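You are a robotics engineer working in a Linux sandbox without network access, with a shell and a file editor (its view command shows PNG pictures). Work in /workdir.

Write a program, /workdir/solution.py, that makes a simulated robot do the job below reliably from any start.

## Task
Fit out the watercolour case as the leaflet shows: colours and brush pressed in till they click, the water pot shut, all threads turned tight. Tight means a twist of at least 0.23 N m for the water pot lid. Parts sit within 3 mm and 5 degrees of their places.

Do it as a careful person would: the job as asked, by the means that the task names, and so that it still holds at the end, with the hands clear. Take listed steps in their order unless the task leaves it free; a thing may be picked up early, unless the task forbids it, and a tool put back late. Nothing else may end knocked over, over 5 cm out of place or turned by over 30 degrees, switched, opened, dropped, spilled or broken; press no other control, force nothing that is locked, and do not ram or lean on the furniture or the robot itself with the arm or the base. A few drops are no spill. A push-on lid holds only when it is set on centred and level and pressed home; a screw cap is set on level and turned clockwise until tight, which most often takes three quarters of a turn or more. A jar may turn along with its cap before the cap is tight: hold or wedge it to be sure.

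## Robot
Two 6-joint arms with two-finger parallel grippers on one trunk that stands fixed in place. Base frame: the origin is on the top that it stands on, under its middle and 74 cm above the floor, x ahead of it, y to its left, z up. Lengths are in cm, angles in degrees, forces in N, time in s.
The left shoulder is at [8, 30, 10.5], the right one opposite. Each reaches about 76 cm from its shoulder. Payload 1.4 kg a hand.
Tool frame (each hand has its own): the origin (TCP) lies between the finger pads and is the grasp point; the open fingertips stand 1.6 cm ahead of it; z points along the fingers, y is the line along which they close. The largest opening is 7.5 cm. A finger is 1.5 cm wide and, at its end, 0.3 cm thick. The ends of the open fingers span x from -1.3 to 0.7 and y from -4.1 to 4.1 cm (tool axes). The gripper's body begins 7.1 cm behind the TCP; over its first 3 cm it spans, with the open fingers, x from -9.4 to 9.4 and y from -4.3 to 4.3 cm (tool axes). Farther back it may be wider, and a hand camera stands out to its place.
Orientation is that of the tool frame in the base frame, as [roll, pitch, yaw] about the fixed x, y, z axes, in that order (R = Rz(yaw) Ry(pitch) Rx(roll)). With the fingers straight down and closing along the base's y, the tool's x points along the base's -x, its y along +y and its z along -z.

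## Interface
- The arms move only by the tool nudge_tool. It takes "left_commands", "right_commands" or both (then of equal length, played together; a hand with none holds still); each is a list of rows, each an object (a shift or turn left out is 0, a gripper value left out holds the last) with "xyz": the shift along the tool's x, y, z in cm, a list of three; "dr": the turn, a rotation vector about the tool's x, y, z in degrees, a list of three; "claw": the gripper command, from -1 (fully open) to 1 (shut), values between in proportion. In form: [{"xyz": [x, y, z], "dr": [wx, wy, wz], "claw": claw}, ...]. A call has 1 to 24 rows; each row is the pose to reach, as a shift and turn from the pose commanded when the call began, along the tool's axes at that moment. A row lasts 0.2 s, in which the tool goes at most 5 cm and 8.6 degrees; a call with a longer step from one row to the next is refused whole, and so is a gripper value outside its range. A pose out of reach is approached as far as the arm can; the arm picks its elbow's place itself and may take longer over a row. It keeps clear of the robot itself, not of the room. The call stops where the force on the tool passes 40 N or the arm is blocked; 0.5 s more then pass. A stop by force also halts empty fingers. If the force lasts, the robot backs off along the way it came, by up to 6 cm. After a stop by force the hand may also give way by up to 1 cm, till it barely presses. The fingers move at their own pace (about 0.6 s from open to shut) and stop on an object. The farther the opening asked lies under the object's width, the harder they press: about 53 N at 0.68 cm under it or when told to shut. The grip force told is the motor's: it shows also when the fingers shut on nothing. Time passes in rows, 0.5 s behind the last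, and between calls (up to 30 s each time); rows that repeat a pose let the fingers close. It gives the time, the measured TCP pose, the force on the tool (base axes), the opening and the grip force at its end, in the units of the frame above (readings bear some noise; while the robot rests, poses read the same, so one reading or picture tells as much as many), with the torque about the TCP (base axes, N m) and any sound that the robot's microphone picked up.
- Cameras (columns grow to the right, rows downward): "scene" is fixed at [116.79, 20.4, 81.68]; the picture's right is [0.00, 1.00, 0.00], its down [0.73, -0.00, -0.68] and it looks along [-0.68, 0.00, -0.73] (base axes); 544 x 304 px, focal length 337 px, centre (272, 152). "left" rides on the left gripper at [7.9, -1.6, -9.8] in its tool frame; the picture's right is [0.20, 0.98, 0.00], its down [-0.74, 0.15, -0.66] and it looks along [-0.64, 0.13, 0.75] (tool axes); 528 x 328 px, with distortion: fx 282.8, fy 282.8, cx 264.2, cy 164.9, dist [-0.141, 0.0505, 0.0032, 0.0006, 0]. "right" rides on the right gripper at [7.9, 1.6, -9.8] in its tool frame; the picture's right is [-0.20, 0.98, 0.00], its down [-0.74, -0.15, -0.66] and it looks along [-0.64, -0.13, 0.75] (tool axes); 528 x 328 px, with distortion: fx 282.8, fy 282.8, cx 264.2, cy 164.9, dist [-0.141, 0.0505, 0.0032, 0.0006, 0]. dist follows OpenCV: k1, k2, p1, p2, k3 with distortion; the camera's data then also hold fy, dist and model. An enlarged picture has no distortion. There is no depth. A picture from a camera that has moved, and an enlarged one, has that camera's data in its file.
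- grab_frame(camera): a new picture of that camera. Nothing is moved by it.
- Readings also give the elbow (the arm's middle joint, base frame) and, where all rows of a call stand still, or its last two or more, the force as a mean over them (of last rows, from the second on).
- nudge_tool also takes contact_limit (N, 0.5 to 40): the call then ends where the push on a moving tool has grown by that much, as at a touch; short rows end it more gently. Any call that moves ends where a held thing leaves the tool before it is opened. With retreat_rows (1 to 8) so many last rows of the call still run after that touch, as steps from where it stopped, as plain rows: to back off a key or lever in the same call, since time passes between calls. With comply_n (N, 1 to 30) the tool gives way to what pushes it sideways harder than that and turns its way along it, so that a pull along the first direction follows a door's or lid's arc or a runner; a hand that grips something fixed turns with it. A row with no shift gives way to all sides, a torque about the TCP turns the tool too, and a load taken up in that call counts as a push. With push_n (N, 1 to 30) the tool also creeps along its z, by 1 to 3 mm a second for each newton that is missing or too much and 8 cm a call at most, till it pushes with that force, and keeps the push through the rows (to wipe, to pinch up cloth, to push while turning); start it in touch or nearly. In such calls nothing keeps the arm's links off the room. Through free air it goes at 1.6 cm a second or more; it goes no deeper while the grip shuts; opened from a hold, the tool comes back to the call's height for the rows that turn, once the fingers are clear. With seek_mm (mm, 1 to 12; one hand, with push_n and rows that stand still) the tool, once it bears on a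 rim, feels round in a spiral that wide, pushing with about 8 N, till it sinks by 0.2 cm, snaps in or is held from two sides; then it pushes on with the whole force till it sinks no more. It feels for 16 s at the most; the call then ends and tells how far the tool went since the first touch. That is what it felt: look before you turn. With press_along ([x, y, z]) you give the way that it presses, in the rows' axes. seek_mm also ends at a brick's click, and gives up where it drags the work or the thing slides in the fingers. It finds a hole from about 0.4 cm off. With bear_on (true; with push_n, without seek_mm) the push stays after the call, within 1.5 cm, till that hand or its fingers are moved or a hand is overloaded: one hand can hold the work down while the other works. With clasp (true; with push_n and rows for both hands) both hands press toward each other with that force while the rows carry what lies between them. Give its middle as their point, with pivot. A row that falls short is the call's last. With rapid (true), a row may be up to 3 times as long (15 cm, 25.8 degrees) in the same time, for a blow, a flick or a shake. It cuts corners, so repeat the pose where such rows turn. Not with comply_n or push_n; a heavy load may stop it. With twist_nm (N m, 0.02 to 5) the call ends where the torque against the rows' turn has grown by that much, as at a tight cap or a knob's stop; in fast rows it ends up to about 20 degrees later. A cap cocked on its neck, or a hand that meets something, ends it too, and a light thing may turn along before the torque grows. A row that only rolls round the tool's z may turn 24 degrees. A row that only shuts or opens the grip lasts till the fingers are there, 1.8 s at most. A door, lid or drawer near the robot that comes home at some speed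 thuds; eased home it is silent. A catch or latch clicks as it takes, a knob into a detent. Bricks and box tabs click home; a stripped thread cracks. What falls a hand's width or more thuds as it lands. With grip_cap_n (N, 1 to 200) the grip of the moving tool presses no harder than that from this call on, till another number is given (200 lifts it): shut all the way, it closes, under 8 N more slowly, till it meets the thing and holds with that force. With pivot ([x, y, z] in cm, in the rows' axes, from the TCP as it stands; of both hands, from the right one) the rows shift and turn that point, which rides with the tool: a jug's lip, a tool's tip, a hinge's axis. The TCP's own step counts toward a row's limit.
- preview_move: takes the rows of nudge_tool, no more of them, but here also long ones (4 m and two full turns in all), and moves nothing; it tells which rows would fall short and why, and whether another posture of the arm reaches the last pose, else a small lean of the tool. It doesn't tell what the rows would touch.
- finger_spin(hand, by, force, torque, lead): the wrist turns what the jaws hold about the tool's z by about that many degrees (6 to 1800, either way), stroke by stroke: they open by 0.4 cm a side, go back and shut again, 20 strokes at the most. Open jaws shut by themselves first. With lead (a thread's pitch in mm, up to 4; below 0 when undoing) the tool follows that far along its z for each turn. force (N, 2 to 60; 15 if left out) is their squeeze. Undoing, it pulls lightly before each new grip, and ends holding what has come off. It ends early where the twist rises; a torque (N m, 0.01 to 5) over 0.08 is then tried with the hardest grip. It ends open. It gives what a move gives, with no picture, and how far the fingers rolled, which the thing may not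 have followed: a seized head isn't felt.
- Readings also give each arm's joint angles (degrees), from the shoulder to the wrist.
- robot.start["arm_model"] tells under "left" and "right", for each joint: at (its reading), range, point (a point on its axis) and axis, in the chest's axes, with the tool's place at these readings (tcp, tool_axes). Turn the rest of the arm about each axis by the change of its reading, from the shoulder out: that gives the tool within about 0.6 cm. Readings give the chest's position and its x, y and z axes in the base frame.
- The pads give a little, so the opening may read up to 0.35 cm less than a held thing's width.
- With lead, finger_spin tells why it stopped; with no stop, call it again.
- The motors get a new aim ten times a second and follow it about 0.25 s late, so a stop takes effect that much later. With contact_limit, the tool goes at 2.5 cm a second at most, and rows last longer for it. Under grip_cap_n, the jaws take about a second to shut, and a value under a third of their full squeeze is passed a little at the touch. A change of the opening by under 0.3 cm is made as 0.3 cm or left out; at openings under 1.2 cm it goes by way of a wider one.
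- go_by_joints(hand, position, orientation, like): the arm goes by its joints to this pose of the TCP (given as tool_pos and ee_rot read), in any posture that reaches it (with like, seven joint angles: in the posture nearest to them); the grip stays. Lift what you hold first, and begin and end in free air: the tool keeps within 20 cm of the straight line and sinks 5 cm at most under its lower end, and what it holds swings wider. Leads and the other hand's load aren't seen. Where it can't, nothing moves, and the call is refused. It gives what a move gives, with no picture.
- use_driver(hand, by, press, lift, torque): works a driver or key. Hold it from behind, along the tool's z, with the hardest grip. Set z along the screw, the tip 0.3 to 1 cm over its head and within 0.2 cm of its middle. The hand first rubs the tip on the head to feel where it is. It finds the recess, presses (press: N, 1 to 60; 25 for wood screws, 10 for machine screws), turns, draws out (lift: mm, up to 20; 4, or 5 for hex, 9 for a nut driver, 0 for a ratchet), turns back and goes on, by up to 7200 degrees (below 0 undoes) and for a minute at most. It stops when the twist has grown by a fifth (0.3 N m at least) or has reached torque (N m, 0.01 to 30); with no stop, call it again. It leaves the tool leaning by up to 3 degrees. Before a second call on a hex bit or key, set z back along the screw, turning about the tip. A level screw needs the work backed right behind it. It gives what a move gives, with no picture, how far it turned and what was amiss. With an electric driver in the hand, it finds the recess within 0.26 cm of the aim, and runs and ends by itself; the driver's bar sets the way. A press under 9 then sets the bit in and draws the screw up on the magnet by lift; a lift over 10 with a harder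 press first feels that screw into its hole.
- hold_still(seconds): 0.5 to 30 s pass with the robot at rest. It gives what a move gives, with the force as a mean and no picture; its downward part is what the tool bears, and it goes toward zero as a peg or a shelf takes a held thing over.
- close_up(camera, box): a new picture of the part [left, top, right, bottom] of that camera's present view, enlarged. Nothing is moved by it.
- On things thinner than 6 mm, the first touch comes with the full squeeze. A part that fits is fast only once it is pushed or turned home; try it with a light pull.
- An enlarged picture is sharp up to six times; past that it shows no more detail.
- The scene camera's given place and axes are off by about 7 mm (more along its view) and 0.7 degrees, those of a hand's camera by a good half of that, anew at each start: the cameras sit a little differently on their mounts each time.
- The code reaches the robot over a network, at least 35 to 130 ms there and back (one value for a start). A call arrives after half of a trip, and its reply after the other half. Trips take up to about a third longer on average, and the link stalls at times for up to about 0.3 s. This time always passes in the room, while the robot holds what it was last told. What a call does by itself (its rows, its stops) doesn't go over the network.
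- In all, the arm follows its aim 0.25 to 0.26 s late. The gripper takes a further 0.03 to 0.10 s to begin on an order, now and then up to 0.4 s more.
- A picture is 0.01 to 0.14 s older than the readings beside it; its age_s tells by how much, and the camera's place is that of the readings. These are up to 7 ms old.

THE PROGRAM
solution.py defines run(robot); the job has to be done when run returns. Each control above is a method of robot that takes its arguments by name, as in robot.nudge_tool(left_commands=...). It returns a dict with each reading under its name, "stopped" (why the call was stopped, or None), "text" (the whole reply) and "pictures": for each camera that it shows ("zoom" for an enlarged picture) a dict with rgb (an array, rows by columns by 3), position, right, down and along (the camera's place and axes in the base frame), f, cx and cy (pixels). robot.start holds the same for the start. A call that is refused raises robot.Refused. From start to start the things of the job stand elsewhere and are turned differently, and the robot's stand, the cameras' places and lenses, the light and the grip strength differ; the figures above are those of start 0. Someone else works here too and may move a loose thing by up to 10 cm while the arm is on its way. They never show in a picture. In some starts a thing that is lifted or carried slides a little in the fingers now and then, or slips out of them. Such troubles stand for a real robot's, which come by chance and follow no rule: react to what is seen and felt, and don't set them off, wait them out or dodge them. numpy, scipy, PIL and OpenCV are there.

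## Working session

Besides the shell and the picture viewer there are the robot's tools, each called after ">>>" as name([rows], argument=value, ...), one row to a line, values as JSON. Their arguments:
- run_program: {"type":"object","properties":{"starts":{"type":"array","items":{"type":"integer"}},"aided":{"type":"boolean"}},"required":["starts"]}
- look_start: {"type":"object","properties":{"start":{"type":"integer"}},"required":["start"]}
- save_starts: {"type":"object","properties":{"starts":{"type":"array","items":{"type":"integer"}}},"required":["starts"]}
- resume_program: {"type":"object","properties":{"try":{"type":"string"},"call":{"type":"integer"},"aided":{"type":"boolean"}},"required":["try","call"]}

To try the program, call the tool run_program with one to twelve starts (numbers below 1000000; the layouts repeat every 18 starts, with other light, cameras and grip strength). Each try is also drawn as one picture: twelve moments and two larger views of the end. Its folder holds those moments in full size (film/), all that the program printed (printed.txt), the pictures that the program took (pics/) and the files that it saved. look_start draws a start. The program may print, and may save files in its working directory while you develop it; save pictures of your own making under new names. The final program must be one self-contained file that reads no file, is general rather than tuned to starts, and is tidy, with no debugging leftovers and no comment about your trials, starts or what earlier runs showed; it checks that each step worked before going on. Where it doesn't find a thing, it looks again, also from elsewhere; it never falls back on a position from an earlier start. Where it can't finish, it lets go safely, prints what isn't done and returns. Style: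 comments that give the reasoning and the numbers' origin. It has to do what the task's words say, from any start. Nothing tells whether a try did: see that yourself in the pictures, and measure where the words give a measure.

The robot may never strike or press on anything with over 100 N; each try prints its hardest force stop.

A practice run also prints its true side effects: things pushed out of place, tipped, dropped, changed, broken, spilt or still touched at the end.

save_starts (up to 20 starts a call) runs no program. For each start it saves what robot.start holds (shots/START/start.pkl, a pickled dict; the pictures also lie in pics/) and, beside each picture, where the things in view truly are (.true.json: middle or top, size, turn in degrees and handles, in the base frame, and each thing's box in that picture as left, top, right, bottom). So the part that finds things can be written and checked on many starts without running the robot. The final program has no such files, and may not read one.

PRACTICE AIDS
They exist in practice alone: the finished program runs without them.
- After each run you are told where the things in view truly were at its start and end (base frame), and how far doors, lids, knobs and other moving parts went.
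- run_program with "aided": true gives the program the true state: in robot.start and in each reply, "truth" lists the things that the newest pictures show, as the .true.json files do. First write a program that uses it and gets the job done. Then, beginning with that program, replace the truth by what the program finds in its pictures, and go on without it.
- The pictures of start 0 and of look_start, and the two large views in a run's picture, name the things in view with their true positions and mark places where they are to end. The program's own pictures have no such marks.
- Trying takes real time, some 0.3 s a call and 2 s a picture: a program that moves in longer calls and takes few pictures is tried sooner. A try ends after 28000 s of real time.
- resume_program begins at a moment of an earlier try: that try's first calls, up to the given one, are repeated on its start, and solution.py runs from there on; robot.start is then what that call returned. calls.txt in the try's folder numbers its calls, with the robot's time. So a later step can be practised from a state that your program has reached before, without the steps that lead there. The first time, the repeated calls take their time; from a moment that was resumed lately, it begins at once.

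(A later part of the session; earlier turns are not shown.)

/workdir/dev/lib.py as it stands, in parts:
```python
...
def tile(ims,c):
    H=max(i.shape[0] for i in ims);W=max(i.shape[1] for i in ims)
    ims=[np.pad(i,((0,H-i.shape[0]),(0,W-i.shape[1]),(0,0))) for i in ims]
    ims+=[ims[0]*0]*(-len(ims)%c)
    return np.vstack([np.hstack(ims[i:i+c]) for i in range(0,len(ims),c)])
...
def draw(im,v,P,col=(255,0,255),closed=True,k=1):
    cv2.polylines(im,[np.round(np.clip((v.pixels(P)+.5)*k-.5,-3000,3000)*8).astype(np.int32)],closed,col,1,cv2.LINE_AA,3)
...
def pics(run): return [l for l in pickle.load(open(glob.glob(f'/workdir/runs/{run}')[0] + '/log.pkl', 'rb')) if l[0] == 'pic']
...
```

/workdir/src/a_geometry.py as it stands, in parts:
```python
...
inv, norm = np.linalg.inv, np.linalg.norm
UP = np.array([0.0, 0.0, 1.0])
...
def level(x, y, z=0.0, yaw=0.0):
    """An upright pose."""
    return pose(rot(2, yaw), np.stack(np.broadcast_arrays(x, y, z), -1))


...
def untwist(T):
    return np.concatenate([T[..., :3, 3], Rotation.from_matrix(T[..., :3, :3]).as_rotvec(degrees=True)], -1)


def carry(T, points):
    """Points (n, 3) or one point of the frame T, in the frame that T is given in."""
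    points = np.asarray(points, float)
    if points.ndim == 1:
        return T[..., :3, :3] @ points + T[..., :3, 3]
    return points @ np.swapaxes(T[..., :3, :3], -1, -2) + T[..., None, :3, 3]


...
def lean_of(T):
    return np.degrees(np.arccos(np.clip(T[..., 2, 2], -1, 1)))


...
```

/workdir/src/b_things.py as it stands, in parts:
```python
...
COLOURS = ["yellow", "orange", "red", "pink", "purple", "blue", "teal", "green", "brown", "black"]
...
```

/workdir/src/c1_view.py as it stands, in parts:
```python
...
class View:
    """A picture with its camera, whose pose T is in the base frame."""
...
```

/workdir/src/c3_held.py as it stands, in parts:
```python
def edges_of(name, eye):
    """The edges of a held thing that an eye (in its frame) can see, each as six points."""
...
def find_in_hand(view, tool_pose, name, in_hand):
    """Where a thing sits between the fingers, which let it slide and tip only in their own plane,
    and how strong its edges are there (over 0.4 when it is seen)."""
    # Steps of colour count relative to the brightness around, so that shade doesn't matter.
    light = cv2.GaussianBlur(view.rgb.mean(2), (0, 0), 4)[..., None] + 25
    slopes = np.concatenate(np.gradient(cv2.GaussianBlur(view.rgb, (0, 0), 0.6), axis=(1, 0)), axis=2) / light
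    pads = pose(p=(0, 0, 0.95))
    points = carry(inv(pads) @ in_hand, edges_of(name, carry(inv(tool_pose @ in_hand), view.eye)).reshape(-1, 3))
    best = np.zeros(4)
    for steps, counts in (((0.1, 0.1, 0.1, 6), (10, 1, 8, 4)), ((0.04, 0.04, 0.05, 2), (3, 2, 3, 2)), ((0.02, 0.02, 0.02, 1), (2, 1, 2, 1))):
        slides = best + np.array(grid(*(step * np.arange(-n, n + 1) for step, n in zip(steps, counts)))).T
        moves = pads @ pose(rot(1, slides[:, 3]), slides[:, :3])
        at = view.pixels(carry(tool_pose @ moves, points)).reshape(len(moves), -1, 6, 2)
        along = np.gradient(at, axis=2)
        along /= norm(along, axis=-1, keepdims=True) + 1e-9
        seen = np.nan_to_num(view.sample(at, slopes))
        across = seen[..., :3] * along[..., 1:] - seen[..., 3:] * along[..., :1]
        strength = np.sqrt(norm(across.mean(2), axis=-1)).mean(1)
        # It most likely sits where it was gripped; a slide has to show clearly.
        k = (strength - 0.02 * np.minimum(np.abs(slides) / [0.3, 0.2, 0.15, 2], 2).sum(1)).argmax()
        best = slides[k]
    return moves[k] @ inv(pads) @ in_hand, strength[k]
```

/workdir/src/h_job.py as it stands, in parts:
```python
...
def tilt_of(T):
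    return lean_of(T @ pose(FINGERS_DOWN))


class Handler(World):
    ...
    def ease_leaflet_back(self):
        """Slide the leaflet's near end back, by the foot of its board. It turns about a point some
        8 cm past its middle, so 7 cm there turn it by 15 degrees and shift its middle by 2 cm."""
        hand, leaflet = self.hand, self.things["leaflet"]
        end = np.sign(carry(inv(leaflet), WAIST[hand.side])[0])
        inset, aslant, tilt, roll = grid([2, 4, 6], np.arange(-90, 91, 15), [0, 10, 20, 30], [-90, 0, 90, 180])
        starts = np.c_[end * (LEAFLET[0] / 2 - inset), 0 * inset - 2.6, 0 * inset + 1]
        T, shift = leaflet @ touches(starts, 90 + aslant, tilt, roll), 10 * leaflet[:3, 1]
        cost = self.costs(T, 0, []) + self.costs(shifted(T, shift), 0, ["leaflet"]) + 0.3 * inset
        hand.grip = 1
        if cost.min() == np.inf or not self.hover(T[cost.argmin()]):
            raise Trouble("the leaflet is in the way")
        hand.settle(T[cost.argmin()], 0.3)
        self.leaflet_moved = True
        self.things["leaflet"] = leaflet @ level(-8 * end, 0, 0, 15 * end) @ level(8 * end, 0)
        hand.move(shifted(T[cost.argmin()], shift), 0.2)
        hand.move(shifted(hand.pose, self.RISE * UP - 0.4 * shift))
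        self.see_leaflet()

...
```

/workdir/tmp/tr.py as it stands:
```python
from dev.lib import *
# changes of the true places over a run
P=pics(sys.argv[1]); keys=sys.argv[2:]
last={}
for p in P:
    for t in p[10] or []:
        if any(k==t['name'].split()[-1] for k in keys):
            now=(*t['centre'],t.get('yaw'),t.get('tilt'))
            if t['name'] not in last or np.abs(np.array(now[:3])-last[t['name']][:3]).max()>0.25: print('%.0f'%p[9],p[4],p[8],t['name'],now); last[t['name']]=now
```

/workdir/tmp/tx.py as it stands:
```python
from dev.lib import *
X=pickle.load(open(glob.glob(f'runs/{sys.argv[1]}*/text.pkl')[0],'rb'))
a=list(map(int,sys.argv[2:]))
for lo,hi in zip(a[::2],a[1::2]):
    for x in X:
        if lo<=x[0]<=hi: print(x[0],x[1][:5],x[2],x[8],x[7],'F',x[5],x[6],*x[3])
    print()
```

```bash
cd /workdir && cat > tmp/e1.py <<'EOF'
from dev.ed import *
sub('h_job','''        """Slide the leaflet's near end back, by the foot of its board. It turns about a point some
        8 cm past its middle, so 7 cm there turn it by 15 degrees and shift its middle by 2 cm."""''',
'''        """Slide the leaflet's near end back, by the foot of its board. It turns about a point some
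        22 cm past its middle, so 6 cm there turn it by 8 degrees and shift its middle by 3 cm."""''')
sub('h_job','10 * leaflet[:3, 1]','8.6 * leaflet[:3, 1]')
sub('h_job','leaflet @ level(-8 * end, 0, 0, 15 * end) @ level(8 * end, 0)','leaflet @ level(-22 * end, 0, 0, 8 * end) @ level(22 * end, 0)')
EOF
./py tmp/e1.py && ./py dev/dry.py 2 9 15 2>&1 | tail -20 | cut -c1-700; ./py tmp/tr.py 040_start9 leaflet
cat > tmp/q11.py <<'EOF'
from dev.lib import *
p=pics('040_start9')[30]
print(type(p[10])); 
t=p[10]
print(t if not isinstance(t,list) else [x for x in t if 'yellow' in x['name'] or 'lid' in x['name']])
EOF
./py tmp/q11.py | cut -c1-1500
```

```text
2 drag pink r68 t60 L3; drag pink r65 t51 L4; drag pink r61 t36 L4; pink t35; brown t40; down brown; LEAFLET True; drag blue r71 t60 L4; drag blue r68 t51 L12; pot t40; down pot; drag lid r66 t48 L12; down lid; turns 23; down shut pot (5s)
9 LEAFLET True; pink t45; down pink; drag blue r73 t66 L12; drag blue r63 t42 L12; down pot; lid t45; down lid; turns 23; down shut pot (7s)
15 drag pink r65 t48 L12; pink t35; drag brown r58 t42 L12; LEAFLET True; drag blue r68 t48 L12; down pot; lid t45; down lid; turns 23; down shut pot (7s)
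16 survey None watercolour leaflet (29.7, 52.8, 13.3, 55.0, 0)
116 pink None watercolour leaflet (26.7, 55.5, 13.3, 46.0, 0)
<class 'list'>
[{'name': 'water pot lid', 'centre': [61.0, 55.1, 0.7], 'size': [4.2, 4.2, 1.4], 'yaw': -118.0, 'tilt': 0, 'foot_top_z': [0.0, 1.4]}]
```

```bash
cd /workdir && cat > tmp/q12.py <<'EOF'
from dev.lib import *
import sys
def tname(n): return {'lid':'water pot lid','pot':'water pot','shut pot':'water pot'}.get(n,n)
def tr(t,n):
    c=[x for x in (t or []) if 'centre' in x and (x['name']==tname(n) or n in COLOURS+['brush'] and n in x['name'] and 'rest' not in x['name'] and 'well' not in x['name'])]
    return c[0] if c else None
for run in sys.argv[1:]:
    print(run); last=None
    for k,p in enumerate(pics(run)):
        n=p[8]
        if not n or n not in COLOURS: continue
        t=tr(p[10],n)
        if not t: continue
        v=View(p[1]); ih,s=find_in_hand(v,p[2],n,p[6])
        T0,T1=p[2]@p[6],p[2]@ih
        d=untwist(ih@inv(p[6])); d[:3]=carry(ih,UP*.8)-carry(p[6],UP*.8)
        if n!=last: print('\n ',n[:4],'t%.0f'%tilt_of(inv(p[6])),end=':')
        last=n
        print(' [%d %.2f d%.2f,%.2f %.0f | tilt %.0f/%d]'%(k,s,d[0],d[2],d[4],lean_of(T1),t['tilt']),end='')
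    print()
EOF
./py tmp/q12.py 039_start19 039_start24 040_start9
```

```text
039_start19

039_start24

040_start9
```

```bash
cd /workdir && cat > tmp/q11.py <<'EOF'
from dev.lib import *
P=pics('040_start9')
for p in P[12:40]: print(p[4],p[8],p[9],[ (x['name'],x.get('centre'),x.get('tilt')) for x in (p[10] or [])][:3])
EOF
./py tmp/q11.py | cut -c1-220 | head -30; cat tmp/tr.py
```

```text
pink None 119.9 [('watercolour case', [48.9, 27.3, 1.5], 0), ('water pot', [54.6, 51.4, 2.2], 0), ('watercolour block', [43.9, 6.7, 0.8], 0)]
pink pink 140.2 [('watercolour case', [48.9, 27.3, 1.5], 0), ('water pot', [54.6, 51.4, 2.2], 0), ('watercolour block', [43.9, 6.7, 0.8], 0)]
pink None 148.0 [('watercolour case', [48.9, 27.3, 1.5], 0), ('water pot', [54.6, 51.4, 2.2], 0), ('watercolour block', [43.9, 6.7, 0.8], 0)]
pink pink 162.9 [('watercolour case', [48.9, 27.3, 1.5], 0), ('water pot', [54.6, 51.4, 2.2], 0), ('watercolour block', [43.9, 6.7, 0.8], 0)]
pink pink 169.1 [('watercolour case', [48.9, 27.3, 1.5], 0), ('water pot', [54.6, 51.4, 2.2], 0), ('watercolour block', [43.9, 6.7, 0.8], 0)]
pink None 177.0 [('watercolour case', [48.9, 27.3, 1.5], 0), ('water pot', [54.6, 51.4, 2.2], 0), ('watercolour block', [43.9, 6.7, 0.8], 0)]
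pink pink 187.0 [('watercolour case', [48.9, 27.3, 1.5], 0), ('water pot', [54.6, 51.4, 2.2], 0), ('watercolour block', [43.9, 6.7, 0.8], 0)]
pink pink 192.6 [('watercolour case', [48.9, 27.3, 1.5], 0), ('water pot', [54.6, 51.4, 2.2], 0), ('watercolour block', [43.9, 6.7, 0.8], 0)]
pink pink 194.8 [('watercolour case', [48.9, 27.3, 1.5], 0), ('water pot', [54.6, 51.4, 2.2], 0), ('watercolour block', [43.9, 6.7, 0.8], 0)]
red None 207.1 [('watercolour case', [48.9, 27.3, 1.5], 0), ('water pot', [54.6, 51.4, 2.2], 0), ('watercolour block', [43.9, 6.7, 0.8], 0)]
red None 214.5 [('watercolour case', [48.9, 27.3, 1.5], 0), ('water pot', [54.6, 51.4, 2.2], 0), ('watercolour block', [43.9, 6.7, 0.8], 0)]
red red 226.2 [('watercolour case', [48.9, 27.3, 1.5], 0), ('water pot', [54.6, 51.4, 2.2], 0), ('watercolour block', [43.9, 6.7, 0.8], 0)]
red red 231.6 [('watercolour case', [48.9, 27.3, 1.5], 0), ('water pot', [54.6, 51.4, 2.2], 0), ('watercolour block', [43.9, 6.7, 0.8], 0)]
orange None 246.2 [('watercolour case', [48.9, 27.3, 1.5], 0), ('water pot', [54.6, 51.4, 2.2], 0), ('watercolour block', [43.9, 6.7, 0.8], 0)]
orange orange 256.6 [('watercolour case', [48.9, 27.3, 1.5], 0), ('water pot', [54.6, 51.4, 2.2], 0), ('watercolour block', [43.9, 6.7, 0.8], 0)]
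orange orange 262.1 [('watercolour case', [48.9, 27.3, 1.5], 0), ('water pot', [54.6, 51.4, 2.2], 0), ('watercolour block', [43.9, 6.7, 0.8], 0)]
orange orange 263.4 [('watercolour case', [48.9, 27.3, 1.5], 0), ('water pot', [54.6, 51.4, 2.2], 0), ('watercolour block', [43.9, 6.7, 0.8], 0)]
yellow None 288.1 [('watercolour case', [48.8, 27.3, 1.5], 0), ('water pot', [54.6, 51.4, 2.2], 0), ('watercolour block', [43.9, 6.7, 0.8], 0)]
yellow yellow 297.0 [('watercolour case', [48.8, 27.3, 1.5], 0), ('water pot', [54.6, 51.4, 2.2], 0), ('watercolour block', [38.1, 22.1, 6.3], 1)]
yellow yellow 301.5 [('watercolour case', [48.8, 27.3, 1.5], 0), ('water pot', [54.6, 51.4, 2.2], 0), ('watercolour block', [38.3, 22.0, 2.9], 1)]
black None 315.1 [('watercolour case', [48.8, 27.3, 1.5], 0), ('water pot', [54.6, 51.4, 2.2], 0), ('watercolour block', [38.3, 22.0, 1.9], 0)]
black black 322.7 [('watercolour case', [48.8, 27.3, 1.5], 0), ('water pot', [54.6, 51.4, 2.2], 0), ('watercolour block', [38.3, 22.0, 1.9], 0)]
black black 327.2 [('watercolour case', [48.8, 27.3, 1.5], 0), ('water pot', [54.6, 51.4, 2.2], 0), ('watercolour block', [38.3, 22.0, 1.9], 0)]
black black 329.4 [('watercolour case', [48.8, 27.3, 1.5], 0), ('water pot', [54.6, 51.4, 2.2], 0), ('watercolour block', [38.3, 22.0, 1.9], 0)]
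black black 334.6 [('watercolour case', [48.8, 27.3, 1.5], 0), ('water pot', [54.6, 51.4, 2.2], 0), ('watercolour block', [38.3, 22.0, 1.9], 0)]
brown None 359.3 [('watercolour case', [48.8, 27.3, 1.5], 0), ('water pot', [54.6, 51.4, 2.2], 0), ('watercolour block', [38.3, 22.0, 1.9], 0)]
brown brown 370.9 [('watercolour case', [48.8, 27.3, 1.5], 0), ('water pot', [54.6, 51.4, 2.2], 0), ('watercolour block', [38.3, 22.0, 1.9], 0)]
brown brown 377.4 [('watercolour case', [48.8, 27.3, 1.5], 0), ('water pot', [54.6, 51.4, 2.2], 0), ('watercolour block', [38.3, 22.0, 1.9], 0)]
from dev.lib import *
# changes of the true places over a run
P=pics(sys.argv[1]); keys=sys.argv[2:]
last={}
for p in P:
    for t in p[10] or []:
        if any(k==t['name'].split()[-1] for k in keys):
            now=(*t['centre'],t.get('yaw'),t.get('tilt'))
            if t['name'] not in last or np.abs(np.array(now[:3])-last[t['name']][:3]).max()>0.25: print('%.0f'%p[9],p[4],p[8],t['name'],now); last[t['name']]=now
```

```bash
cd /workdir && cat > tmp/q12.py <<'EOF'
from dev.lib import *
import sys
for run in sys.argv[1:]:
    print('\n',run,end=''); last=None
    for k,p in enumerate(pics(run)):
        n=p[8]
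        if not n or n not in COLOURS: continue
        T0=p[2]@p[6]
        c=[x for x in (p[10] or []) if x['name']=='watercolour block']
        if not c: continue
        t=min(c,key=lambda x:norm(np.array(x['centre'])-carry(T0,UP*.8))+3*abs(x['centre'][2]-carry(T0,UP*.8)[2]))
        if abs(t['centre'][2]-carry(T0,UP*.8)[2])>1: continue
        v=View(p[1]); ih,s=find_in_hand(v,p[2],n,p[6])
        T1=p[2]@ih
        d=untwist(ih@inv(p[6])); d[:3]=carry(ih,UP*.8)-carry(p[6],UP*.8)
        if n!=last: print('\n ',n[:4],'t%.0f'%tilt_of(inv(p[6])),end=':')
        last=n
        print(' [%.2f d%.1f,%.1f dz %.1f>%.1f T%.0f>%.0f/%d]'%(s,d[0],d[2],carry(T0,UP*.8)[2]-t['centre'][2],carry(T1,UP*.8)[2]-t['centre'][2],lean_of(T0),lean_of(T1),t['tilt']),end='')
EOF
./py tmp/q12.py 039_start19 039_start24 040_start9 | sed 's/-0.0/0/g; s/0\.0\b/0/g; s/0\././g'
```

```text
 039_start19
  purp t15: [.69 d0,-.1 dz -.2>-.1 T0>1/1] [.73 d0,0 dz -.1>-.1 T0>1/1] [.73 d0,0 dz 0>0 T0>0/2]
  pink t25: [.53 d.1,0 dz 0>0 T0>0/0] [.61 d0,0 dz 0>0 T0>1/0] [.57 d0,0 dz 0>0 T0>0/1]
  red t10: [.67 d.1,-.2 dz -.2>-.1 T0>1/0] [.73 d.1,0 dz 0>0 T0>2/1] [.73 d0,0 dz -.1>-.1 T0>0/3] [.72 d0,0 dz -.1>-.1 T1>1/3]
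  oran t5: [.58 d.1,-.1 dz -.2>-.1 T1>1/1] [.65 d0,-.1 dz -.1>0 T1>1/3] [.66 d0,0 dz .1>.1 T1>1/2]
  yell t5: [.55 d.1,-.2 dz -.1>.1 T1>1/0] [.55 d0,0 dz 0>0 T0>0/0]
  blac t5: [.80 d0,0 dz -.1>-.1 T0>2/0] [.87 d0,0 dz -.1>-.1 T0>1/2]
  brow t5: [.76 d-.1,0 dz -.1>-.1 T1>2/1] [.79 d0,0 dz 0>0 T1>1/2] [.79 d0,0 dz 0>0 T1>1/3] [.78 d0,0 dz 0>0 T1>1/3]
  gree t5: [.73 d0,-.1 dz -.2>-.1 T0>2/0] [.77 d0,0 dz -.1>-.1 T0>0/2]
  teal t5: [.67 d0,-.1 dz 0>.1 T1>1/1] [.72 d0,0 dz .1>.1 T0>0/0]
  blue t35: [.66 d-.2,0 dz -.1>0 T1>1/1] [.70 d0,0 dz .1>.1 T1>3/1] [.77 d0,0 dz 0>.1 T1>1/2]
 039_start24
  purp t5: [.66 d0,.1 dz .1>0 T1>0/1] [.66 d0,0 dz -.1>-.1 T0>1/1]
  pink t5: [.45 d0,0 dz 0>0 T0>0/0] [.53 d0,0 dz 0>0 T0>1/0]
  red t0: [.55 d0,0 dz .1>.1 T1>2/1] [.65 d0,0 dz .1>.1 T0>0/1]
  oran t15: [.54 d0,0 dz .1>.1 T0>0/0] [.58 d.1,-.2 dz .1>.3 T0>0/0] [.60 d0,0 dz .3>.3 T0>0/0]
  yell t0: [.49 d0,0 dz .1>.1 T1>1/1] [.58 d0,0 dz .1>.1 T0>1/1] [.59 d0,0 dz 0>0 T0>0/1]
  blac t5: [.65 d-.1,0 dz 0>0 T1>1/1] [.72 d0,0 dz .1>.1 T1>2/1] [.73 d0,0 dz 0>0 T0>0/2]
  brow t5: [.70 d-.1,.1 dz 0>-.1 T0>2/0] [.72 d0,0 dz -.1>-.1 T0>1/2] [.70 d0,0 dz -.1>-.1 T1>1/4]
  gree t5: [.68 d0,0 dz 0>0 T0>3/0] [.67 d0,.1 dz 0>-.1 T0>0/3]
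  teal t5: [.61 d.1,0 dz 0>0 T0>1/1] [.64 d0,0 dz .1>.1 T0>1/1] [.64 d0,0 dz 0>0 T0>0/2]
  blue t5: [.65 d.1,0 dz 0>.1 T0>1/0] [.64 d0,0 dz 0>0 T0>0/1]
 040_start9
  purp t30: [.65 d.1,-.1 dz -.1>-.1 T0>0/1] [.66 d0,0 dz 0>0 T0>0/1]
  pink t45: [.47 d-.3,-.2 dz 0>.3 T0>0/0] [.53 d.3,-.6 dz -.2>.3 T0>0/1] [.46 d0,0 dz .2>.2 T0>0/0] [.53 d.1,0 dz -.1>-.1 T0>0/0] [.59 d0,0 dz -.1>-.1 T0>0/0] [.60 d0,0 dz 0>0 T0>0/0]
  red t5: [.70 d0,0 dz -.1>-.2 T0>2/1] [.76 d0,0 dz -.1>-.1 T1>1/3]
  oran t0: [.62 d0,0 dz -.2>-.2 T1>1/1] [.63 d0,-.1 dz -.1>0 T1>1/2] [.67 d0,0 dz 0>0 T1>1/2]
  yell t10: [.54 d0,-.1 dz -.1>0 T1>1/1] [.64 d0,0 dz 0>0 T0>0/1]
  blac t15: [.79 d.1,-.2 dz -.2>-.1 T1>1/1] [.83 d0,0 dz 0>0 T0>1/0] [.84 d0,0 dz -.1>-.1 T0>0/1] [.82 d0,0 dz 0>0 T1>1/1]
  brow t25: [.75 d-.1,0 dz 0>.1 T1>1/1] [.71 d0,0 dz 0>0 T1>1/1]
  gree t10: [.73 d0,0 dz -.1>-.1 T0>0/0] [.73 d0,0 dz 0>0 T0>2/0]
  teal t5: [.68 d0,0 dz -.2>-.1 T0>0/0] [.69 d0,0 dz 0>0 T0>1/1] [.68 d0,0 dz 0>0 T0>0/1]
  blue t25: [.65 d0,0 dz 0>0 T0>1/1] [.76 d0,0 dz .1>.1 T0>0/1] [.76 d0,0 dz .1>.1 T0>0/1]
```

```bash
cd /workdir && cat > tmp/e1.py <<'EOF'
from dev.ed import *
sub('c3_held','''        # It most likely sits where it was gripped; a slide has to show clearly.
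        k = (strength - 0.02 * np.minimum(np.abs(slides) / [0.3, 0.2, 0.15, 2], 2).sum(1)).argmax()
''','''        # It most likely sits where it was gripped. A slide has to show clearly, most of all one
        # along the line of sight, which changes only its size in the picture.
        k = (strength - 0.02 * np.minimum(np.abs(slides) / [0.3, 0.2, 0.15, 2], 2).sum(1)
             - 0.12 * np.abs(slides[:, :3] @ sight)).argmax()
''')
sub('c3_held','''    best = np.zeros(4)
''','''    sight = carry(inv(tool_pose @ pads), view.eye)
    best, sight = np.zeros(4), sight / norm(sight)
''')
EOF
./py tmp/e1.py && ./py tmp/q12.py 040_start9 039_start24| sed 's/-0.0/0/g; s/0\.0\b/0/g; s/0\././g' | grep -E 'pink|oran|blac'; ./mk dev/log.py
```

```text
  pink t45: [.47 d-.3,-.2 dz 0>.3 T0>0/0] [.49 d0,-.1 dz -.2>-.2 T0>1/1] [.45 d0,0 dz .2>.2 T0>0/0] [.53 d.1,0 dz -.1>-.1 T0>0/0] [.59 d0,0 dz -.1>-.1 T0>0/0] [.60 d0,0 dz 0>0 T0>0/0]
  oran t0: [.62 d0,0 dz -.2>-.2 T1>1/1] [.61 d0,0 dz -.1>-.1 T1>1/2] [.67 d0,0 dz 0>0 T1>1/2]
  blac t15: [.77 d0,0 dz -.2>-.2 T1>1/1] [.83 d0,0 dz 0>0 T0>1/0] [.83 d0,0 dz -.1>-.1 T0>0/1] [.82 d0,0 dz 0>0 T1>1/1]
  pink t5: [.45 d0,0 dz 0>0 T0>0/0] [.53 d0,0 dz 0>0 T0>1/0]
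  oran t15: [.54 d0,0 dz .1>.1 T0>0/0] [.54 d0,0 dz .1>.1 T0>0/0] [.60 d0,0 dz .3>.3 T0>0/0]
  blac t5: [.65 d-.1,0 dz 0>0 T1>1/1] [.72 d0,0 dz .1>.1 T1>2/1] [.72 d0,0 dz 0>0 T0>0/2]
```

>>> run_program(starts=[54,57], aided=true)

```text
start 54: the program ran to its end; ended at 806 s after 595 calls; force stops 0; side effects: none; picture: runs/041_start54/film.png
truly, at the start (base frame, cm): watercolour case middle [46.6, 30.1, 1.5], turned 45.0 degrees; water pot middle [57.9, 46.5, 2.2], turned 51.0 degrees; watercolour block middle [51.6, 10.6, 0.8], turned 32.0 degrees; watercolour block middle [34.1, 2.2, 0.8], turned 56.0 degrees; watercolour block middle [24.4, 10.3, 0.8], turned 75.0 degrees; watercolour block middle [68.8, 44.0, 0.8], turned 57.0 degrees; watercolour block middle [81.0, 39.8, 0.8], turned 73.0 degrees; watercolour block middle [35.4, 13.5, 0.8], turned 72.0 degrees; watercolour block middle [27.0, 16.9, 0.8], turned 21.0 degrees; watercolour block middle [64.9, 30.8, 0.8], turned 37.0 degrees; watercolour block middle [29.0, -5.3, 0.8], turned 57.0 degrees; water pot lid middle [59.9, 59.4, 0.7], turned -116.0 degrees; travel brush middle [45.1, 46.8, 1.8], turned 47.0 degrees; brush rest middle [44.6, 46.3, 0.9], turned 47.0 degrees; watercolour leaflet middle [29.2, 56.3, 13.3], turned 39.0 degrees
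truly, at the end (base frame, cm): watercolour case middle [46.6, 30.1, 1.5], turned 45.0 degrees; water pot middle [52.0, 39.0, 3.8], turned 116.0 degrees; watercolour block middle [35.8, 25.6, 1.9], turned 44.0 degrees; watercolour block middle [38.6, 28.3, 1.9], turned -135.0 degrees; watercolour block middle [41.3, 31.0, 1.9], turned -135.0 degrees; watercolour block middle [44.1, 33.8, 1.9], turned 45.0 degrees; watercolour block middle [46.9, 36.5, 1.9], turned -134.0 degrees; watercolour block middle [39.5, 21.9, 1.9], turned -135.0 degrees; watercolour block middle [42.2, 24.6, 1.9], turned -135.0 degrees; watercolour block middle [45.0, 27.4, 1.9], turned 44.0 degrees; watercolour block middle [47.8, 30.1, 1.9], turned 44.0 degrees; watercolour block middle [50.5, 32.9, 1.9], turned 45.0 degrees; water pot lid middle [52.0, 39.0, 5.9], turned -41.0 degrees; travel brush middle [50.5, 26.1, 2.7], turned 45.0 degrees; watercolour leaflet middle [29.2, 56.3, 13.3], turned 39.0 degrees; brush rest middle [44.6, 46.3, 0.9], turned 47.0 degrees

== 0 0 survey == 41 39 purple . 41 pick r15 t10 == 70 75 pink . 70 drag pink [69. 44.] t42 [-7. -3.] . 78 pick r56 t35 . 81 pick r58 t40 . 93 set_down pink . 100 pick r25 t5 == 124 148 red . 124 pick r27 t5 == 147 176 orange . 147 pick r40 t5 == 172 210 yellow . 172 pick r50 t20 == 199 239 black . 199 pick r42 t15 == 236 278 brown . 236 pick r59 t40 . 246 set_down brown . 253 pick r25 t10 == 280 333 green . 280 pick r25 t5 == 305 359 teal . 305 pick r34 t5 == 331 393 blue . 331 drag blue [81. 40.] t66 [-1.  0.] . 341 drag blue [80. 40.] t66 [-4. -7.] . 351 drag blue [76. 33.] t54 [-12.  -3.] . 364 pick r59 t35 . 367 pick r60 t35 . 378 set_down blue . 385 pick r31 t0 == 412 508 brush . 412 pick r42 t15
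== 437 534 ready_other_hand . 461 look_at_case 
== 463 580 screw_lid . 463 pick r55 t25 . 470 set_down pot . 477 pick r62 t40 . 487 set_down lid . 494 pick r31 t0
== 544 729 tighten 0.10 0.16 0.24 0.32 0.37
== 559 756 seat_pot . 559 set_down shut pot . 566 pick r25 t20 . 577 look_at_case 
== 594 803 clear_offAll parts are in place.
calls 595 cpu 36

start 57: the program ran to its end; ended at 419 s after 340 calls; force stops 0; side effects: pancase blue is still touched; picture: runs/041_start57/film.png
truly, at the start (base frame, cm): watercolour case middle [43.7, -32.4, 1.5], turned -38.0 degrees; water pot middle [61.6, -29.9, 2.2], turned -56.0 degrees; watercolour block middle [25.0, -39.3, 0.8], turned -52.0 degrees; watercolour block middle [14.2, -17.4, 0.8], turned -64.0 degrees; watercolour block middle [26.5, -5.3, 0.8], turned -68.0 degrees; watercolour block middle [60.6, -47.8, 0.8], turned -29.0 degrees; watercolour block middle [36.5, -8.6, 0.8], turned -70.0 degrees; watercolour block middle [73.4, -51.2, 0.8], turned -77.0 degrees; watercolour block middle [23.8, -16.4, 0.8], turned -47.0 degrees; watercolour block middle [31.5, -17.1, 0.8], turned -44.0 degrees; watercolour block middle [42.7, -50.0, 0.8], turned -93.0 degrees; watercolour block middle [21.5, -23.2, 0.8], turned -63.0 degrees; water pot lid middle [65.2, -57.7, 0.7], turned 155.0 degrees; travel brush middle [52.7, -18.3, 1.8], turned -19.0 degrees; etching press drive gear middle [44.0, 36.9, 7.0], turned to 0.0 degrees (shut 0.0, open 360.0); watercolour leaflet middle [62.2, -4.5, 13.3], turned -45.0 degrees
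truly, at the end (base frame, cm): watercolour case middle [43.7, -32.4, 1.5], turned -38.0 degrees; water pot middle [61.6, -29.9, 2.2], turned -56.0 degrees; watercolour block middle [37.7, -22.2, 1.9], turned -38.0 degrees; watercolour block middle [40.8, -24.6, 1.9], turned -38.0 degrees; watercolour block middle [43.9, -27.0, 1.9], turned 142.0 degrees; watercolour block middle [47.0, -29.4, 1.9], turned -38.0 degrees; watercolour block middle [50.1, -31.8, 1.9], turned 142.0 degrees; watercolour block middle [41.5, -29.0, 11.0], turned -165.0 degrees; watercolour block middle [37.6, -28.7, 1.9], turned -38.0 degrees; watercolour block middle [40.7, -31.1, 1.9], turned -37.0 degrees; watercolour block middle [43.8, -33.5, 1.9], turned -38.0 degrees; watercolour block middle [46.9, -35.9, 1.9], turned 142.0 degrees; water pot lid middle [65.2, -57.7, 0.7], turned 155.0 degrees; travel brush middle [52.7, -18.3, 1.8], turned -19.0 degrees; brush rest middle [52.1, -18.1, 0.9], turned -19.0 degrees; watercolour leaflet middle [62.2, -4.5, 13.3], turned -45.0 degrees
truly, parts that move: etching press drive gear turns from 0 (shut) to 360 (open) degrees: 0 at the start, 0 to 0 on the way, 0 at the end; etching press roller turns from 0 (shut) to 360 (open) degrees: 0 at the start, 0 to 0 on the way, 0 at the end

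== 0 0 survey == 36 39 purple . 36 pick r37 t10 == 61 71 pink . 61 pick r57 t30 == 95 108 red . 95 pick r32 t5 == 121 142 orange . 121 pick r15 t0 == 143 166 yellow . 143 pick r21 t0 == 166 192 black . 166 pick r17 t10 == 193 226 brown . 193 pick r42 t5 == 221 256 green . 221 pick r29 t0 == 241 277 teal . 241 pick r23 t0 == 262 300 blue . 262 drag blue [ 73. -51.] t57 [-11.   4.] . 275 pick r58 t35 . 279 pick r61 t40 . 291 set_down blue  . slid 295 blue [ 0.38  0.08 -0.07 -0.   13.    0.  ]
click_in: no place to set the blue down
 . 298 set_down blueclick_in: no place to set the blue down
 . 299 set_down blueclick_in: no place to set the blue down
 . 300 set_down blueclick_in: no place to set the blue down
 == 301 358 brush . 301 set_down blueclick_in: no place to set the blue down
 . 302 set_down blueclick_in: no place to set the blue down
 . 303 set_down blueclick_in: no place to set the blue down
 . 304 set_down blueclick_in: no place to set the blue down

== 305 363 ready_other_hand . 330 look_at_case 
== 332 409 screw_lid . 332 set_down bluescrew_lid: no place to set the blue down
 . 333 set_down bluescrew_lid: no place to set the blue down
 . 334 set_down bluescrew_lid: no place to set the blue down
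 . 335 set_down bluescrew_lid: no place to set the blue down

== 336 414 clear_off . 336 set_down blueclear_off: no place to set the blue down
 . 337 set_down blueclear_off: no place to set the blue down
 . 338 set_down blueclear_off: no place to set the blue down
 . 339 set_down blueclear_off: no place to set the blue down
Not in place: blue, brush, shut pot
calls 340 cpu 26
```

>>> run_program(starts=[61,56], aided=true)

```text
start 61: the program ran to its end; ended at 651 s after 492 calls; force stops 0; side effects: none; picture: runs/042_start61/film.png
truly, at the start (base frame, cm): watercolour case middle [22.2, -19.7, 1.5], turned -98.0 degrees; water pot middle [35.4, -39.1, 2.2], turned -98.0 degrees; watercolour block middle [7.5, -4.0, 0.8], turned -130.0 degrees; watercolour block middle [34.0, 17.5, 0.8], turned -55.0 degrees; watercolour block middle [34.2, 10.8, 0.8], turned -60.0 degrees; watercolour block middle [28.7, -38.0, 0.8], turned -57.0 degrees; watercolour block middle [31.1, 1.4, 0.8], turned -54.0 degrees; watercolour block middle [9.6, -42.8, 0.8], turned -84.0 degrees; watercolour block middle [18.0, 0.0, 0.8], turned -74.0 degrees; watercolour block middle [23.6, 4.6, 0.8], turned -110.0 degrees; watercolour block middle [18.9, -42.2, 0.8], turned -122.0 degrees; watercolour block middle [24.2, 17.3, 0.8], turned -114.0 degrees; water pot lid middle [35.4, -49.2, 0.7], turned 81.0 degrees; travel brush middle [38.3, -19.5, 1.8], turned -107.0 degrees; brush rest middle [38.5, -18.9, 0.9], turned -107.0 degrees; watercolour leaflet middle [55.3, -7.6, 13.3], turned -89.0 degrees
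truly, at the end (base frame, cm): watercolour case middle [22.2, -19.7, 1.5], turned -98.0 degrees; water pot middle [23.3, -30.0, 3.8], turned 27.0 degrees; watercolour block middle [28.1, -9.5, 1.9], turned 82.0 degrees; watercolour block middle [27.6, -13.4, 1.9], turned -97.0 degrees; watercolour block middle [27.0, -17.3, 1.9], turned 82.0 degrees; watercolour block middle [26.4, -21.1, 1.9], turned -99.0 degrees; watercolour block middle [25.9, -25.0, 1.9], turned 82.0 degrees; watercolour block middle [23.0, -8.8, 1.9], turned 82.0 degrees; watercolour block middle [22.4, -12.6, 1.9], turned -98.0 degrees; watercolour block middle [21.9, -16.5, 1.9], turned 82.0 degrees; watercolour block middle [21.3, -20.4, 1.9], turned -98.0 degrees; watercolour block middle [20.7, -24.2, 1.9], turned 82.0 degrees; water pot lid middle [23.3, -30.0, 5.9], turned -158.0 degrees; travel brush middle [16.7, -18.7, 2.7], turned -99.0 degrees; brush rest middle [38.5, -18.9, 0.9], turned -107.0 degrees
truly, parts that move: etching press drive gear turns from 0 (shut) to 360 (open) degrees: 0 at the start, 0 to 0 on the way, 0 at the end

== 0 0 survey == 35 39 purple . 35 pick r40 t5 == 60 71 pink . 60 pick r24 t5 == 81 94 red . 81 pick r50 t10 == 111 128 orange . 111 pick r55 t30 == 136 156 yellow . 136 drag yellow [ 7. -4.] t42 [3. 2.] . 154 pick r29 t5 . 158 drag yellow [ 7. -4.] t42 [3. 2.] . 161 search yellow . 163 drag yellow [ 7. -4.] t42 [3. 2.] . 166 search yellow . 168 drag yellow [ 7. -4.] t42 [3. 2.] . 179 pick r29 t5 . 183 search yellow . 185 drag yellow [10. -2.] t20 [2. 8.] . 194 pick r36 t0 . 198 pick r34 t0 == 220 266 black . 220 pick r51 t20 . 223 pick r51 t35 . 230 set_down black . 237 pick r40 t5  . slid 248 black [ 0.1  -0.04 -0.02 -0.    6.    0.  ]
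 == 261 317 brown . 261 pick r18 t5 == 281 341 green . 281 pick r39 t5 == 305 372 teal . 305 pick r32 t0 == 325 395 blue . 325 pick r14 t5 . 328 pick r14 t10 . 331 pick r14 t0 . 334 pick r14 t15 == 361 442 brush . 361 pick r34 t5
== 381 461 ready_other_hand . 404 look_at_case 
== 406 506 screw_lid . 406 pick r36 t0  . slid 416 lid [ 0.05 -0.04  0.    0.    5.    0.  ]

== 445 583 tighten  . slid 449 shut pot [-0.36 -0.08  0.07  0.    0.    0.  ]
 0.05 0.03 0.06 0.07 0.08 0.16 0.25 0.32 0.38
== 465 618 seat_pot . 465 set_down shut pot . 472 pick r31 t5  . slid 482 shut pot [-0.14 -0.08  0.29 -0.   -0.    0.  ]

== 491 649 clear_offAll parts are in place.
calls 492 cpu 39

start 56: the program ran to its end; ended at 1217 s after 922 calls; force stops 0; side effects: none; picture: runs/042_start56/film.png
truly, at the start (base frame, cm): watercolour case middle [46.8, 27.6, 1.5], turned 29.0 degrees; water pot middle [67.9, 35.3, 2.2], turned 46.0 degrees; watercolour block middle [35.3, 10.6, 0.8], turned 15.0 degrees; watercolour block middle [12.9, 11.9, 0.8], turned 89.0 degrees; watercolour block middle [24.3, 11.7, 0.8], turned 57.0 degrees; watercolour block middle [73.1, 40.8, 0.8], turned 48.0 degrees; watercolour block middle [18.1, 22.2, 0.8], turned 55.0 degrees; watercolour block middle [72.3, 56.2, 0.8], turned 70.0 degrees; watercolour block middle [47.8, 6.5, 0.8], turned 33.0 degrees; watercolour block middle [28.3, 16.2, 0.8], turned 72.0 degrees; watercolour block middle [59.9, 42.0, 0.8], turned 66.0 degrees; watercolour block middle [16.2, 6.7, 0.8], turned 15.0 degrees; water pot lid middle [68.3, 50.9, 0.7], turned -130.0 degrees; travel brush middle [39.2, 40.3, 1.8], turned 49.0 degrees; brush rest middle [38.8, 39.8, 0.9], turned 49.0 degrees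; watercolour leaflet middle [31.5, 54.6, 13.3], turned 48.0 degrees
truly, at the end (base frame, cm): watercolour case middle [46.7, 27.6, 1.5], turned 29.0 degrees; water pot middle [54.3, 34.8, 3.8], turned -5.0 degrees; watercolour block middle [35.1, 26.1, 1.9], turned 29.0 degrees; watercolour block middle [38.5, 28.0, 1.9], turned -150.0 degrees; watercolour block middle [41.9, 30.0, 1.9], turned 29.0 degrees; watercolour block middle [71.8, 40.7, 0.8], turned 51.0 degrees; watercolour block middle [48.7, 33.8, 1.9], turned 29.0 degrees; watercolour block middle [37.6, 21.6, 1.9], turned -151.0 degrees; watercolour block middle [41.0, 23.5, 1.9], turned 29.0 degrees; watercolour block middle [44.4, 25.4, 1.9], turned -151.0 degrees; watercolour block middle [47.8, 27.3, 1.9], turned 29.0 degrees; watercolour block middle [51.2, 29.2, 1.9], turned -151.0 degrees; water pot lid middle [54.3, 34.8, 5.9], turned -100.0 degrees; travel brush middle [49.3, 22.7, 2.7], turned 30.0 degrees; watercolour leaflet middle [29.1, 57.6, 13.3], turned 39.0 degrees; brush rest middle [38.8, 39.8, 0.9], turned 49.0 degrees
truly, parts that move: etching press drive gear turns from 0 (shut) to 360 (open) degrees: 0 at the start, 0 to 0 on the way, 0 at the end
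.  0.] . 291 search pink . 293 drag pink [72. 41.] t51 [-1.  0.] . 296 search pink . 298 drag pink [72. 41.] t51 [-1.  0.] . 301 search pink . 303 drag pink [72. 41.] t51 [-1.  0.] . 306 search pink . 308 drag pink [72. 41.] t51 [-1.  0.] . 311 search pinkclick_in: the pink can't be taken
 . 314 drag pink [72. 41.] t51 [-1.  0.] . 318 search pink . 320 drag pink [72. 41.] t51 [-1.  0.] . 323 search pink . 325 drag pink [72. 41.] t51 [-1.  0.] . 328 search pink . 330 drag pink [72. 41.] t51 [-1.  0.] . 337 drag pink [71. 40.] t54 [-4.  1.] . 340 search pink . 342 drag pink [72. 41.] t51 [-1.  0.] . 350 drag pink [71. 40.] t57 [-4.  1.] . 353 search pink . 355 drag pink [72. 41.] t51 [-1. -0.] . 358 search pink . 360 drag pink [72. 41.] t51 [-1.  0.] . 363 search pink . 365 drag pink [72. 41.] t51 [-1.  0.] . 368 search pink . 370 drag pink [72. 41.] t51 [-1.  0.] . 373 search pink . 375 drag pink [72. 41.] t60 [-1. -0.] . 382 drag pink [70. 40.] t57 [-4. -1.] . 385 search pink . 387 drag pink [72. 41.] t51 [-1.  0.] . 390 search pinkclick_in: the pink can't be taken
 == 393 455 red . 393 pick r26 t5 == 428 495 orange . 428 pick r19 t0 == 453 526 yellow . 453 pick r35 t5 == 482 557 black . 482 pick r25 t15 == 511 599 brown . 511 pick r55 t40 . 523 set_down brown . 530 pick r31 t10 == 559 659 green . 559 pick r26 t5 == 585 694 teal . 585 pick r48 t15 == 614 726 blue . 617 make_room blue . 617 ease_leaflet_back  . 625 drag blue [73. 56.] t66 [-12.  -2.] . 637 pick r60 t45 . 645 set_down blue  . slid 648 blue [ 0.26  0.   -0.16 -0.    9.   -0.  ]
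 . 652 pick r31 t0 == 682 838 brush . 682 pick r35 t10
== 705 862 ready_other_hand . 729 look_at_case 
== 731 911 screw_lid . 731 pick r62 t45  STOP 741 928.0 stopped in row 5 (left hand): the held thing left the tool; the commanded pose is now the measured one
screw_lid: the hand met something: stopped in row 5 (left hand): the held thing left the tool; the commanded pose is now the measured one
 . 744 search pot . 746 pick r63 t45 . 757 set_down pot . 765 drag lid [69. 51.] t48 [-11.  -4.] . 773 pick r54 t25 . 776 search lid . 778 pick r61 t40 . 790 set_down lid . 797 pick r37 t0
== 841 1100 tighten 0.09 0.00 0.06 0.01 0.00 0.01 0.03 0.05 0.00 0.02 0.02 0.04 0.08 0.03 0.02 0.04 -0.03 0.07 0.04 0.13 0.19 0.25 0.33 0.40
== 885 1163 seat_pot . 885 set_down shut pot  . slid 888 shut pot [-0.46  0.    0.    0.    0.    0.  ]
 . 892 pick r25 t20 . 903 look_at_case 
== 921 1214 clear_offNot in place: pink
calls 922 cpu 103
```

```bash
cd /workdir && cat tmp/show.py && ./py tmp/q12.py 041_start57 041_start54 042_start61 042_start56 | sed 's/-0.0/0/g; s/0\.0\b/0/g; s/0\././g' | grep -E 'start|/[4-9]\]|/[1-9][0-9]\]|>[4-9]/|>[1-9][0-9]/' ; ./py tmp/show.py 041_start57 blue 3 12
```

```text
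from dev.lib import *
# usage: show.py run tag [first last]   (run like 027_start41)
L=[l for l in pickle.load(open(glob.glob(f'runs/{sys.argv[1]}*/log.pkl')[0],'rb')) if l[0]=='pic' and sys.argv[2] in l[4]]
a,b=(int(x) for x in sys.argv[3:5]) if len(sys.argv)>3 else (0,12)
ims=[]
for k,l in enumerate(L[a:b]):
    im=l[1]['rgb'].copy(); cv2.putText(im,'%d t%.0f'%(a+k,l[9]),(4,16),0,0.6,(255,0,0),2); ims.append(im)
print(len(L));wr(tile(ims,3))
 041_start57
  blue t40: [.61 d.3,.1 dz -.1>-.3 T1>14/1] [.66 d0,0 dz -.2>-.2 T58>58/48]
 041_start54
 042_start61
  blac t35: [.53 d0,0 dz 0>0 T1>1/1] [.70 d0,0 dz .1>.1 T0>6/0] [.74 d0,0 dz 0>0 T1>1/6]
 042_start56
  purp t10: [.59 d0,0 dz 0>0 T2>4/2] [.62 d0,0 dz -.1>-.1 T0>0/2]
  blue t45: [.55 d.2,-.1 dz -.2>-.3 T1>9/1] [.57 d0,0 dz 0>0 T1>1/1] [.61 d0,0 dz 0>0 T0>2/2] [.61 d0,0 dz 0>0 T1>1/4] [.61 d0,0 dz -.1>-.1 T0>0/4]
4
```

View /workdir/tmp/a.png

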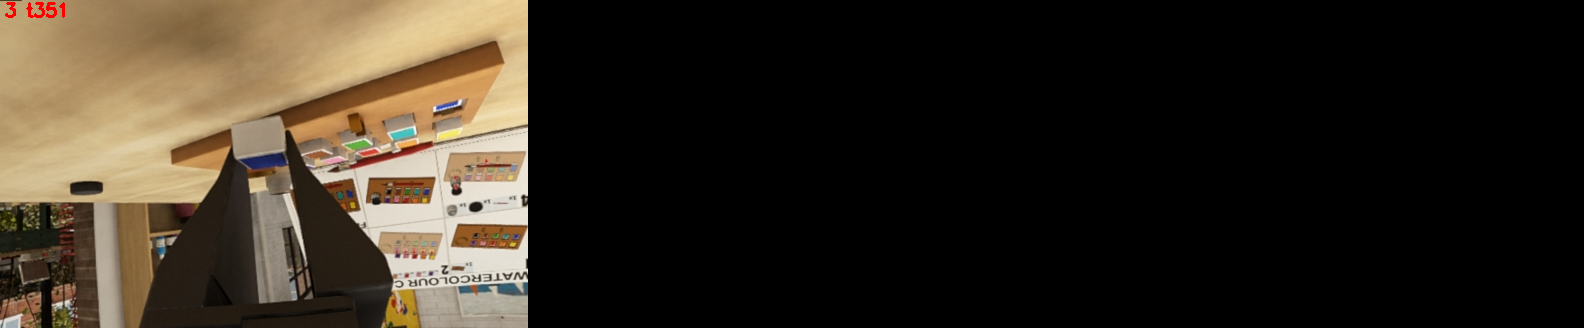

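```bash
cd /workdir && cat > tmp/q10.py <<'EOF'
from dev.lib import *
ims=[]
for run,tag in (('041_start57','blue'),('042_start56','blue'),('042_start61','black')):
    P=[p for p in pics(run) if p[4]==tag and p[8]==tag]
    p=P[0 if tag=='blue' else 1]; v=View(p[1]); ih,s=find_in_hand(v,p[2],tag,p[6]); print(s,untwist(ih@inv(p[6])),tilt_of(inv(p[6])))
    K=5; im=cv2.resize(v.rgb,None,fx=K,fy=K,interpolation=cv2.INTER_CUBIC)
    for H,col in ((p[6],(255,0,255)),(ih,(0,255,0))):
        for e in edges_of(tag,carry(inv(p[2]@H),v.eye)): draw(im,v,carry(p[2]@H,e),col,False,K)
    ims.append(im[95*K:195*K,215*K:315*K])
wr(tile(ims,3))
EOF
./py tmp/q10.py; ./py tmp/tx.py 042_start56 735 745; ./py tmp/tr.py 042_start56 lid pot; head -c 1500 runs/042_start56/printed.txt
```

```text
0.6146570029434822 [-0.03  0.08  0.12 -0.   13.    0.  ] 39.684400416127616
0.549144968762632 [-0.07  0.    0.06 -0.    9.   -0.  ] 45.296089403877524
0.7040365702119001 [-0.14 -0.04 -0.01 -0.    6.    0.  ] 5.053726206284295
735 previ None hover [67.33 34.92  7.07] F None None
736 nudge 920.8 follow [67.17 35.05  6.15] F [10.7, 1.1, 1.1] 5.66
737 nudge 921.8 follow [67.33 34.95  6.32] F [-8.0, 0.2, -1.4] 5.66
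738 nudge 923.1 follow [67.3  34.96  3.65] F [0.2, -0.5, 1.9] 5.66
739 nudge 924.1 follow [67.48 34.98  3.4 ] F [-10.6, -0.5, -0.2] 5.66
740 nudge 925.7 set_opening [67.6  35.03  3.48] F [-12.2, 0.8, 0.3] 3.82
741 nudge 928.0 follow [67.66 34.99  6.99] F [-2.6, -0.7, -0.1] 0.0
742 hold_ 929.2 attempt [67.66 34.99  7.  ] F [-2.0, 1.1, -0.4] 0.0
743 go_by 930.1 command [67.64 34.97  6.98] F [0.1, -0.7, 0.6] 0.0
744 nudge 933.7 follow [67.85 35.   11.11] F [-8.5, -0.1, -1.2] 0.0
745 nudge 937.8 follow [60.39 33.08 15.56] F [11.4, 1.0, 2.9] 0.0

10 survey None water pot (67.9, 35.3, 2.2, 46.0, 0)
10 survey None water pot lid (68.3, 50.9, 0.7, -130.0, 0)
938 screw_lid None water pot (68.2, 35.8, 2.2, 46.0, 0)
960 screw_lid pot water pot (25.7, 6.4, 6.1, 46.0, 1)
971 screw_lid None water pot (26.2, 5.8, 2.2, 46.0, 0)
988 screw_lid None water pot lid (63.6, 49.1, 0.7, -130.0, 0)
1012 screw_lid lid water pot lid (35.7, 6.8, 4.8, 140.0, 0)
1024 screw_lid None water pot lid (35.7, 7.0, 0.7, 140.0, 0)
1031 screw_lid lid water pot lid (25.9, 5.4, 12.4, 140.0, 0)
1034 screw_lid lid water pot lid (26.3, 6.0, 6.5, 140.0, 3)
1100 screw_lid lid water pot (27.1, 6.5, 10.2, -169.0, 0)
1100 screw_lid lid water pot lid (27.1, 6.5, 12.4, -157.0, 0)
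1111 tighten shut pot water pot (23.7, 5.0, 16.6, -4.0, 29)
1111 tighten shut pot water pot lid (23.1, 5.8, 18.6, 8.0, 29)
1168 seat_pot shut pot water pot (17.6, 7.9, 6.3, -153.0, 1)
1168 seat_pot shut pot water pot lid (17.6, 7.8, 8.4, 112.0, 1)
1176 seat_pot None water pot (18.0, 7.8, 2.2, -153.0, 0)
1176 seat_pot None water pot lid (18.0, 7.8, 4.3, 111.0, 0)
1188 seat_pot shut pot water pot (54.1, 35.3, 8.1, -4.0, 0)
1188 seat_pot shut pot water pot lid (54.1, 35.3, 10.2, -100.0, 0)
1193 seat_pot shut pot water pot (40.8, 30.4, 9.3, 52.0, 35)
1193 seat_pot shut pot water pot lid (40.0, 31.3, 11.0, -40.0, 35)
1204 seat_pot shut pot water pot (54.0, 34.7, 5.2, -5.0, 0)
1204 seat_pot shut pot water pot lid (54.0, 34.7, 7.3, -100.0, 0)

== 0 0 survey == 35 41 purple . 35 pick r14 t10 == 62 79 pink . 62 drag pink [73. 41.] t60 [-1. -0.] . 71 drag pink [73. 41.] t57 [-1. -0.] . 82 drag pink [72. 40.] t48 [-1.  0.] . 85 search pink . 87 drag pink [73. 41.] t60 [-1. -0.] . 96 drag pink [71. 40.] t57 [-1.  0.] . 99 search pink . 101 drag pink [73. 41.] t60 [-1. -0.] . 104 search pink . 106 drag pink [73. 41.] t63 [-1. -0.] . 109 search pink . 111 drag pink [73. 41.] t63 [-1. -0.] . 114 search pink . 116 drag pink [73. 41.] t63 [-1. -0.] . 123 drag pink [71. 40.] t60 [-3.  0.] . 126 search pink . 128 drag pink [73. 41.] t60 [-1. -0.] . 136 drag pink [71. 40.] t60 [-3.  0.] . 139 search pink . 141 drag pink [73. 41.] t51 [-1. -0.] . 144 search pinkclick_in: the pink can't be taken
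 . 147 drag pink [73. 41.] t51 [-1. -0.] . 158 drag pink [71. 40.] t54 [-4. -1.] . 162 search pink . 164 drag pink [73. 41.] t51 [-1. -0.] . 172 drag pink [71. 40.] t60 [-3.  0.] . 175 search pink . 177 drag pink [73. 41.] t51 [-1. -0.] . 180 search pink . 182 drag pink [73. 41.] t51 [-1. -0.] . 191 drag pink [71. 40.] t60 [-4. -1.] . 194 search pink . 196 drag pink [73. 41.] t51 [-1. -0.] . 204 drag pink [71. 40.] t48 [-3.  0.] . 207 search pink . 209 drag pink [73. 41.] t51 [-1. -0.] . 212 search pink . 214 drag pink [72. 41.] t51 [-1.  0.] . 217 search pink . 219 drag pink [72. 41.] t51 [-1.  0.] . 222 search pink . 224 drag pink [73. 41.] t51 [-1. -0.] . 227 search pink . 229 drag pink [72. 41.] t51 [-1. -0.]click_in: the pink can't 
```

View /workdir/tmp/a.png

```text
The path /workdir/tmp/a.png does not exist. Please provide a valid path.
```

```bash
cd /workdir && ./py tmp/q10.py >/dev/null
```

```text
(no output)
```

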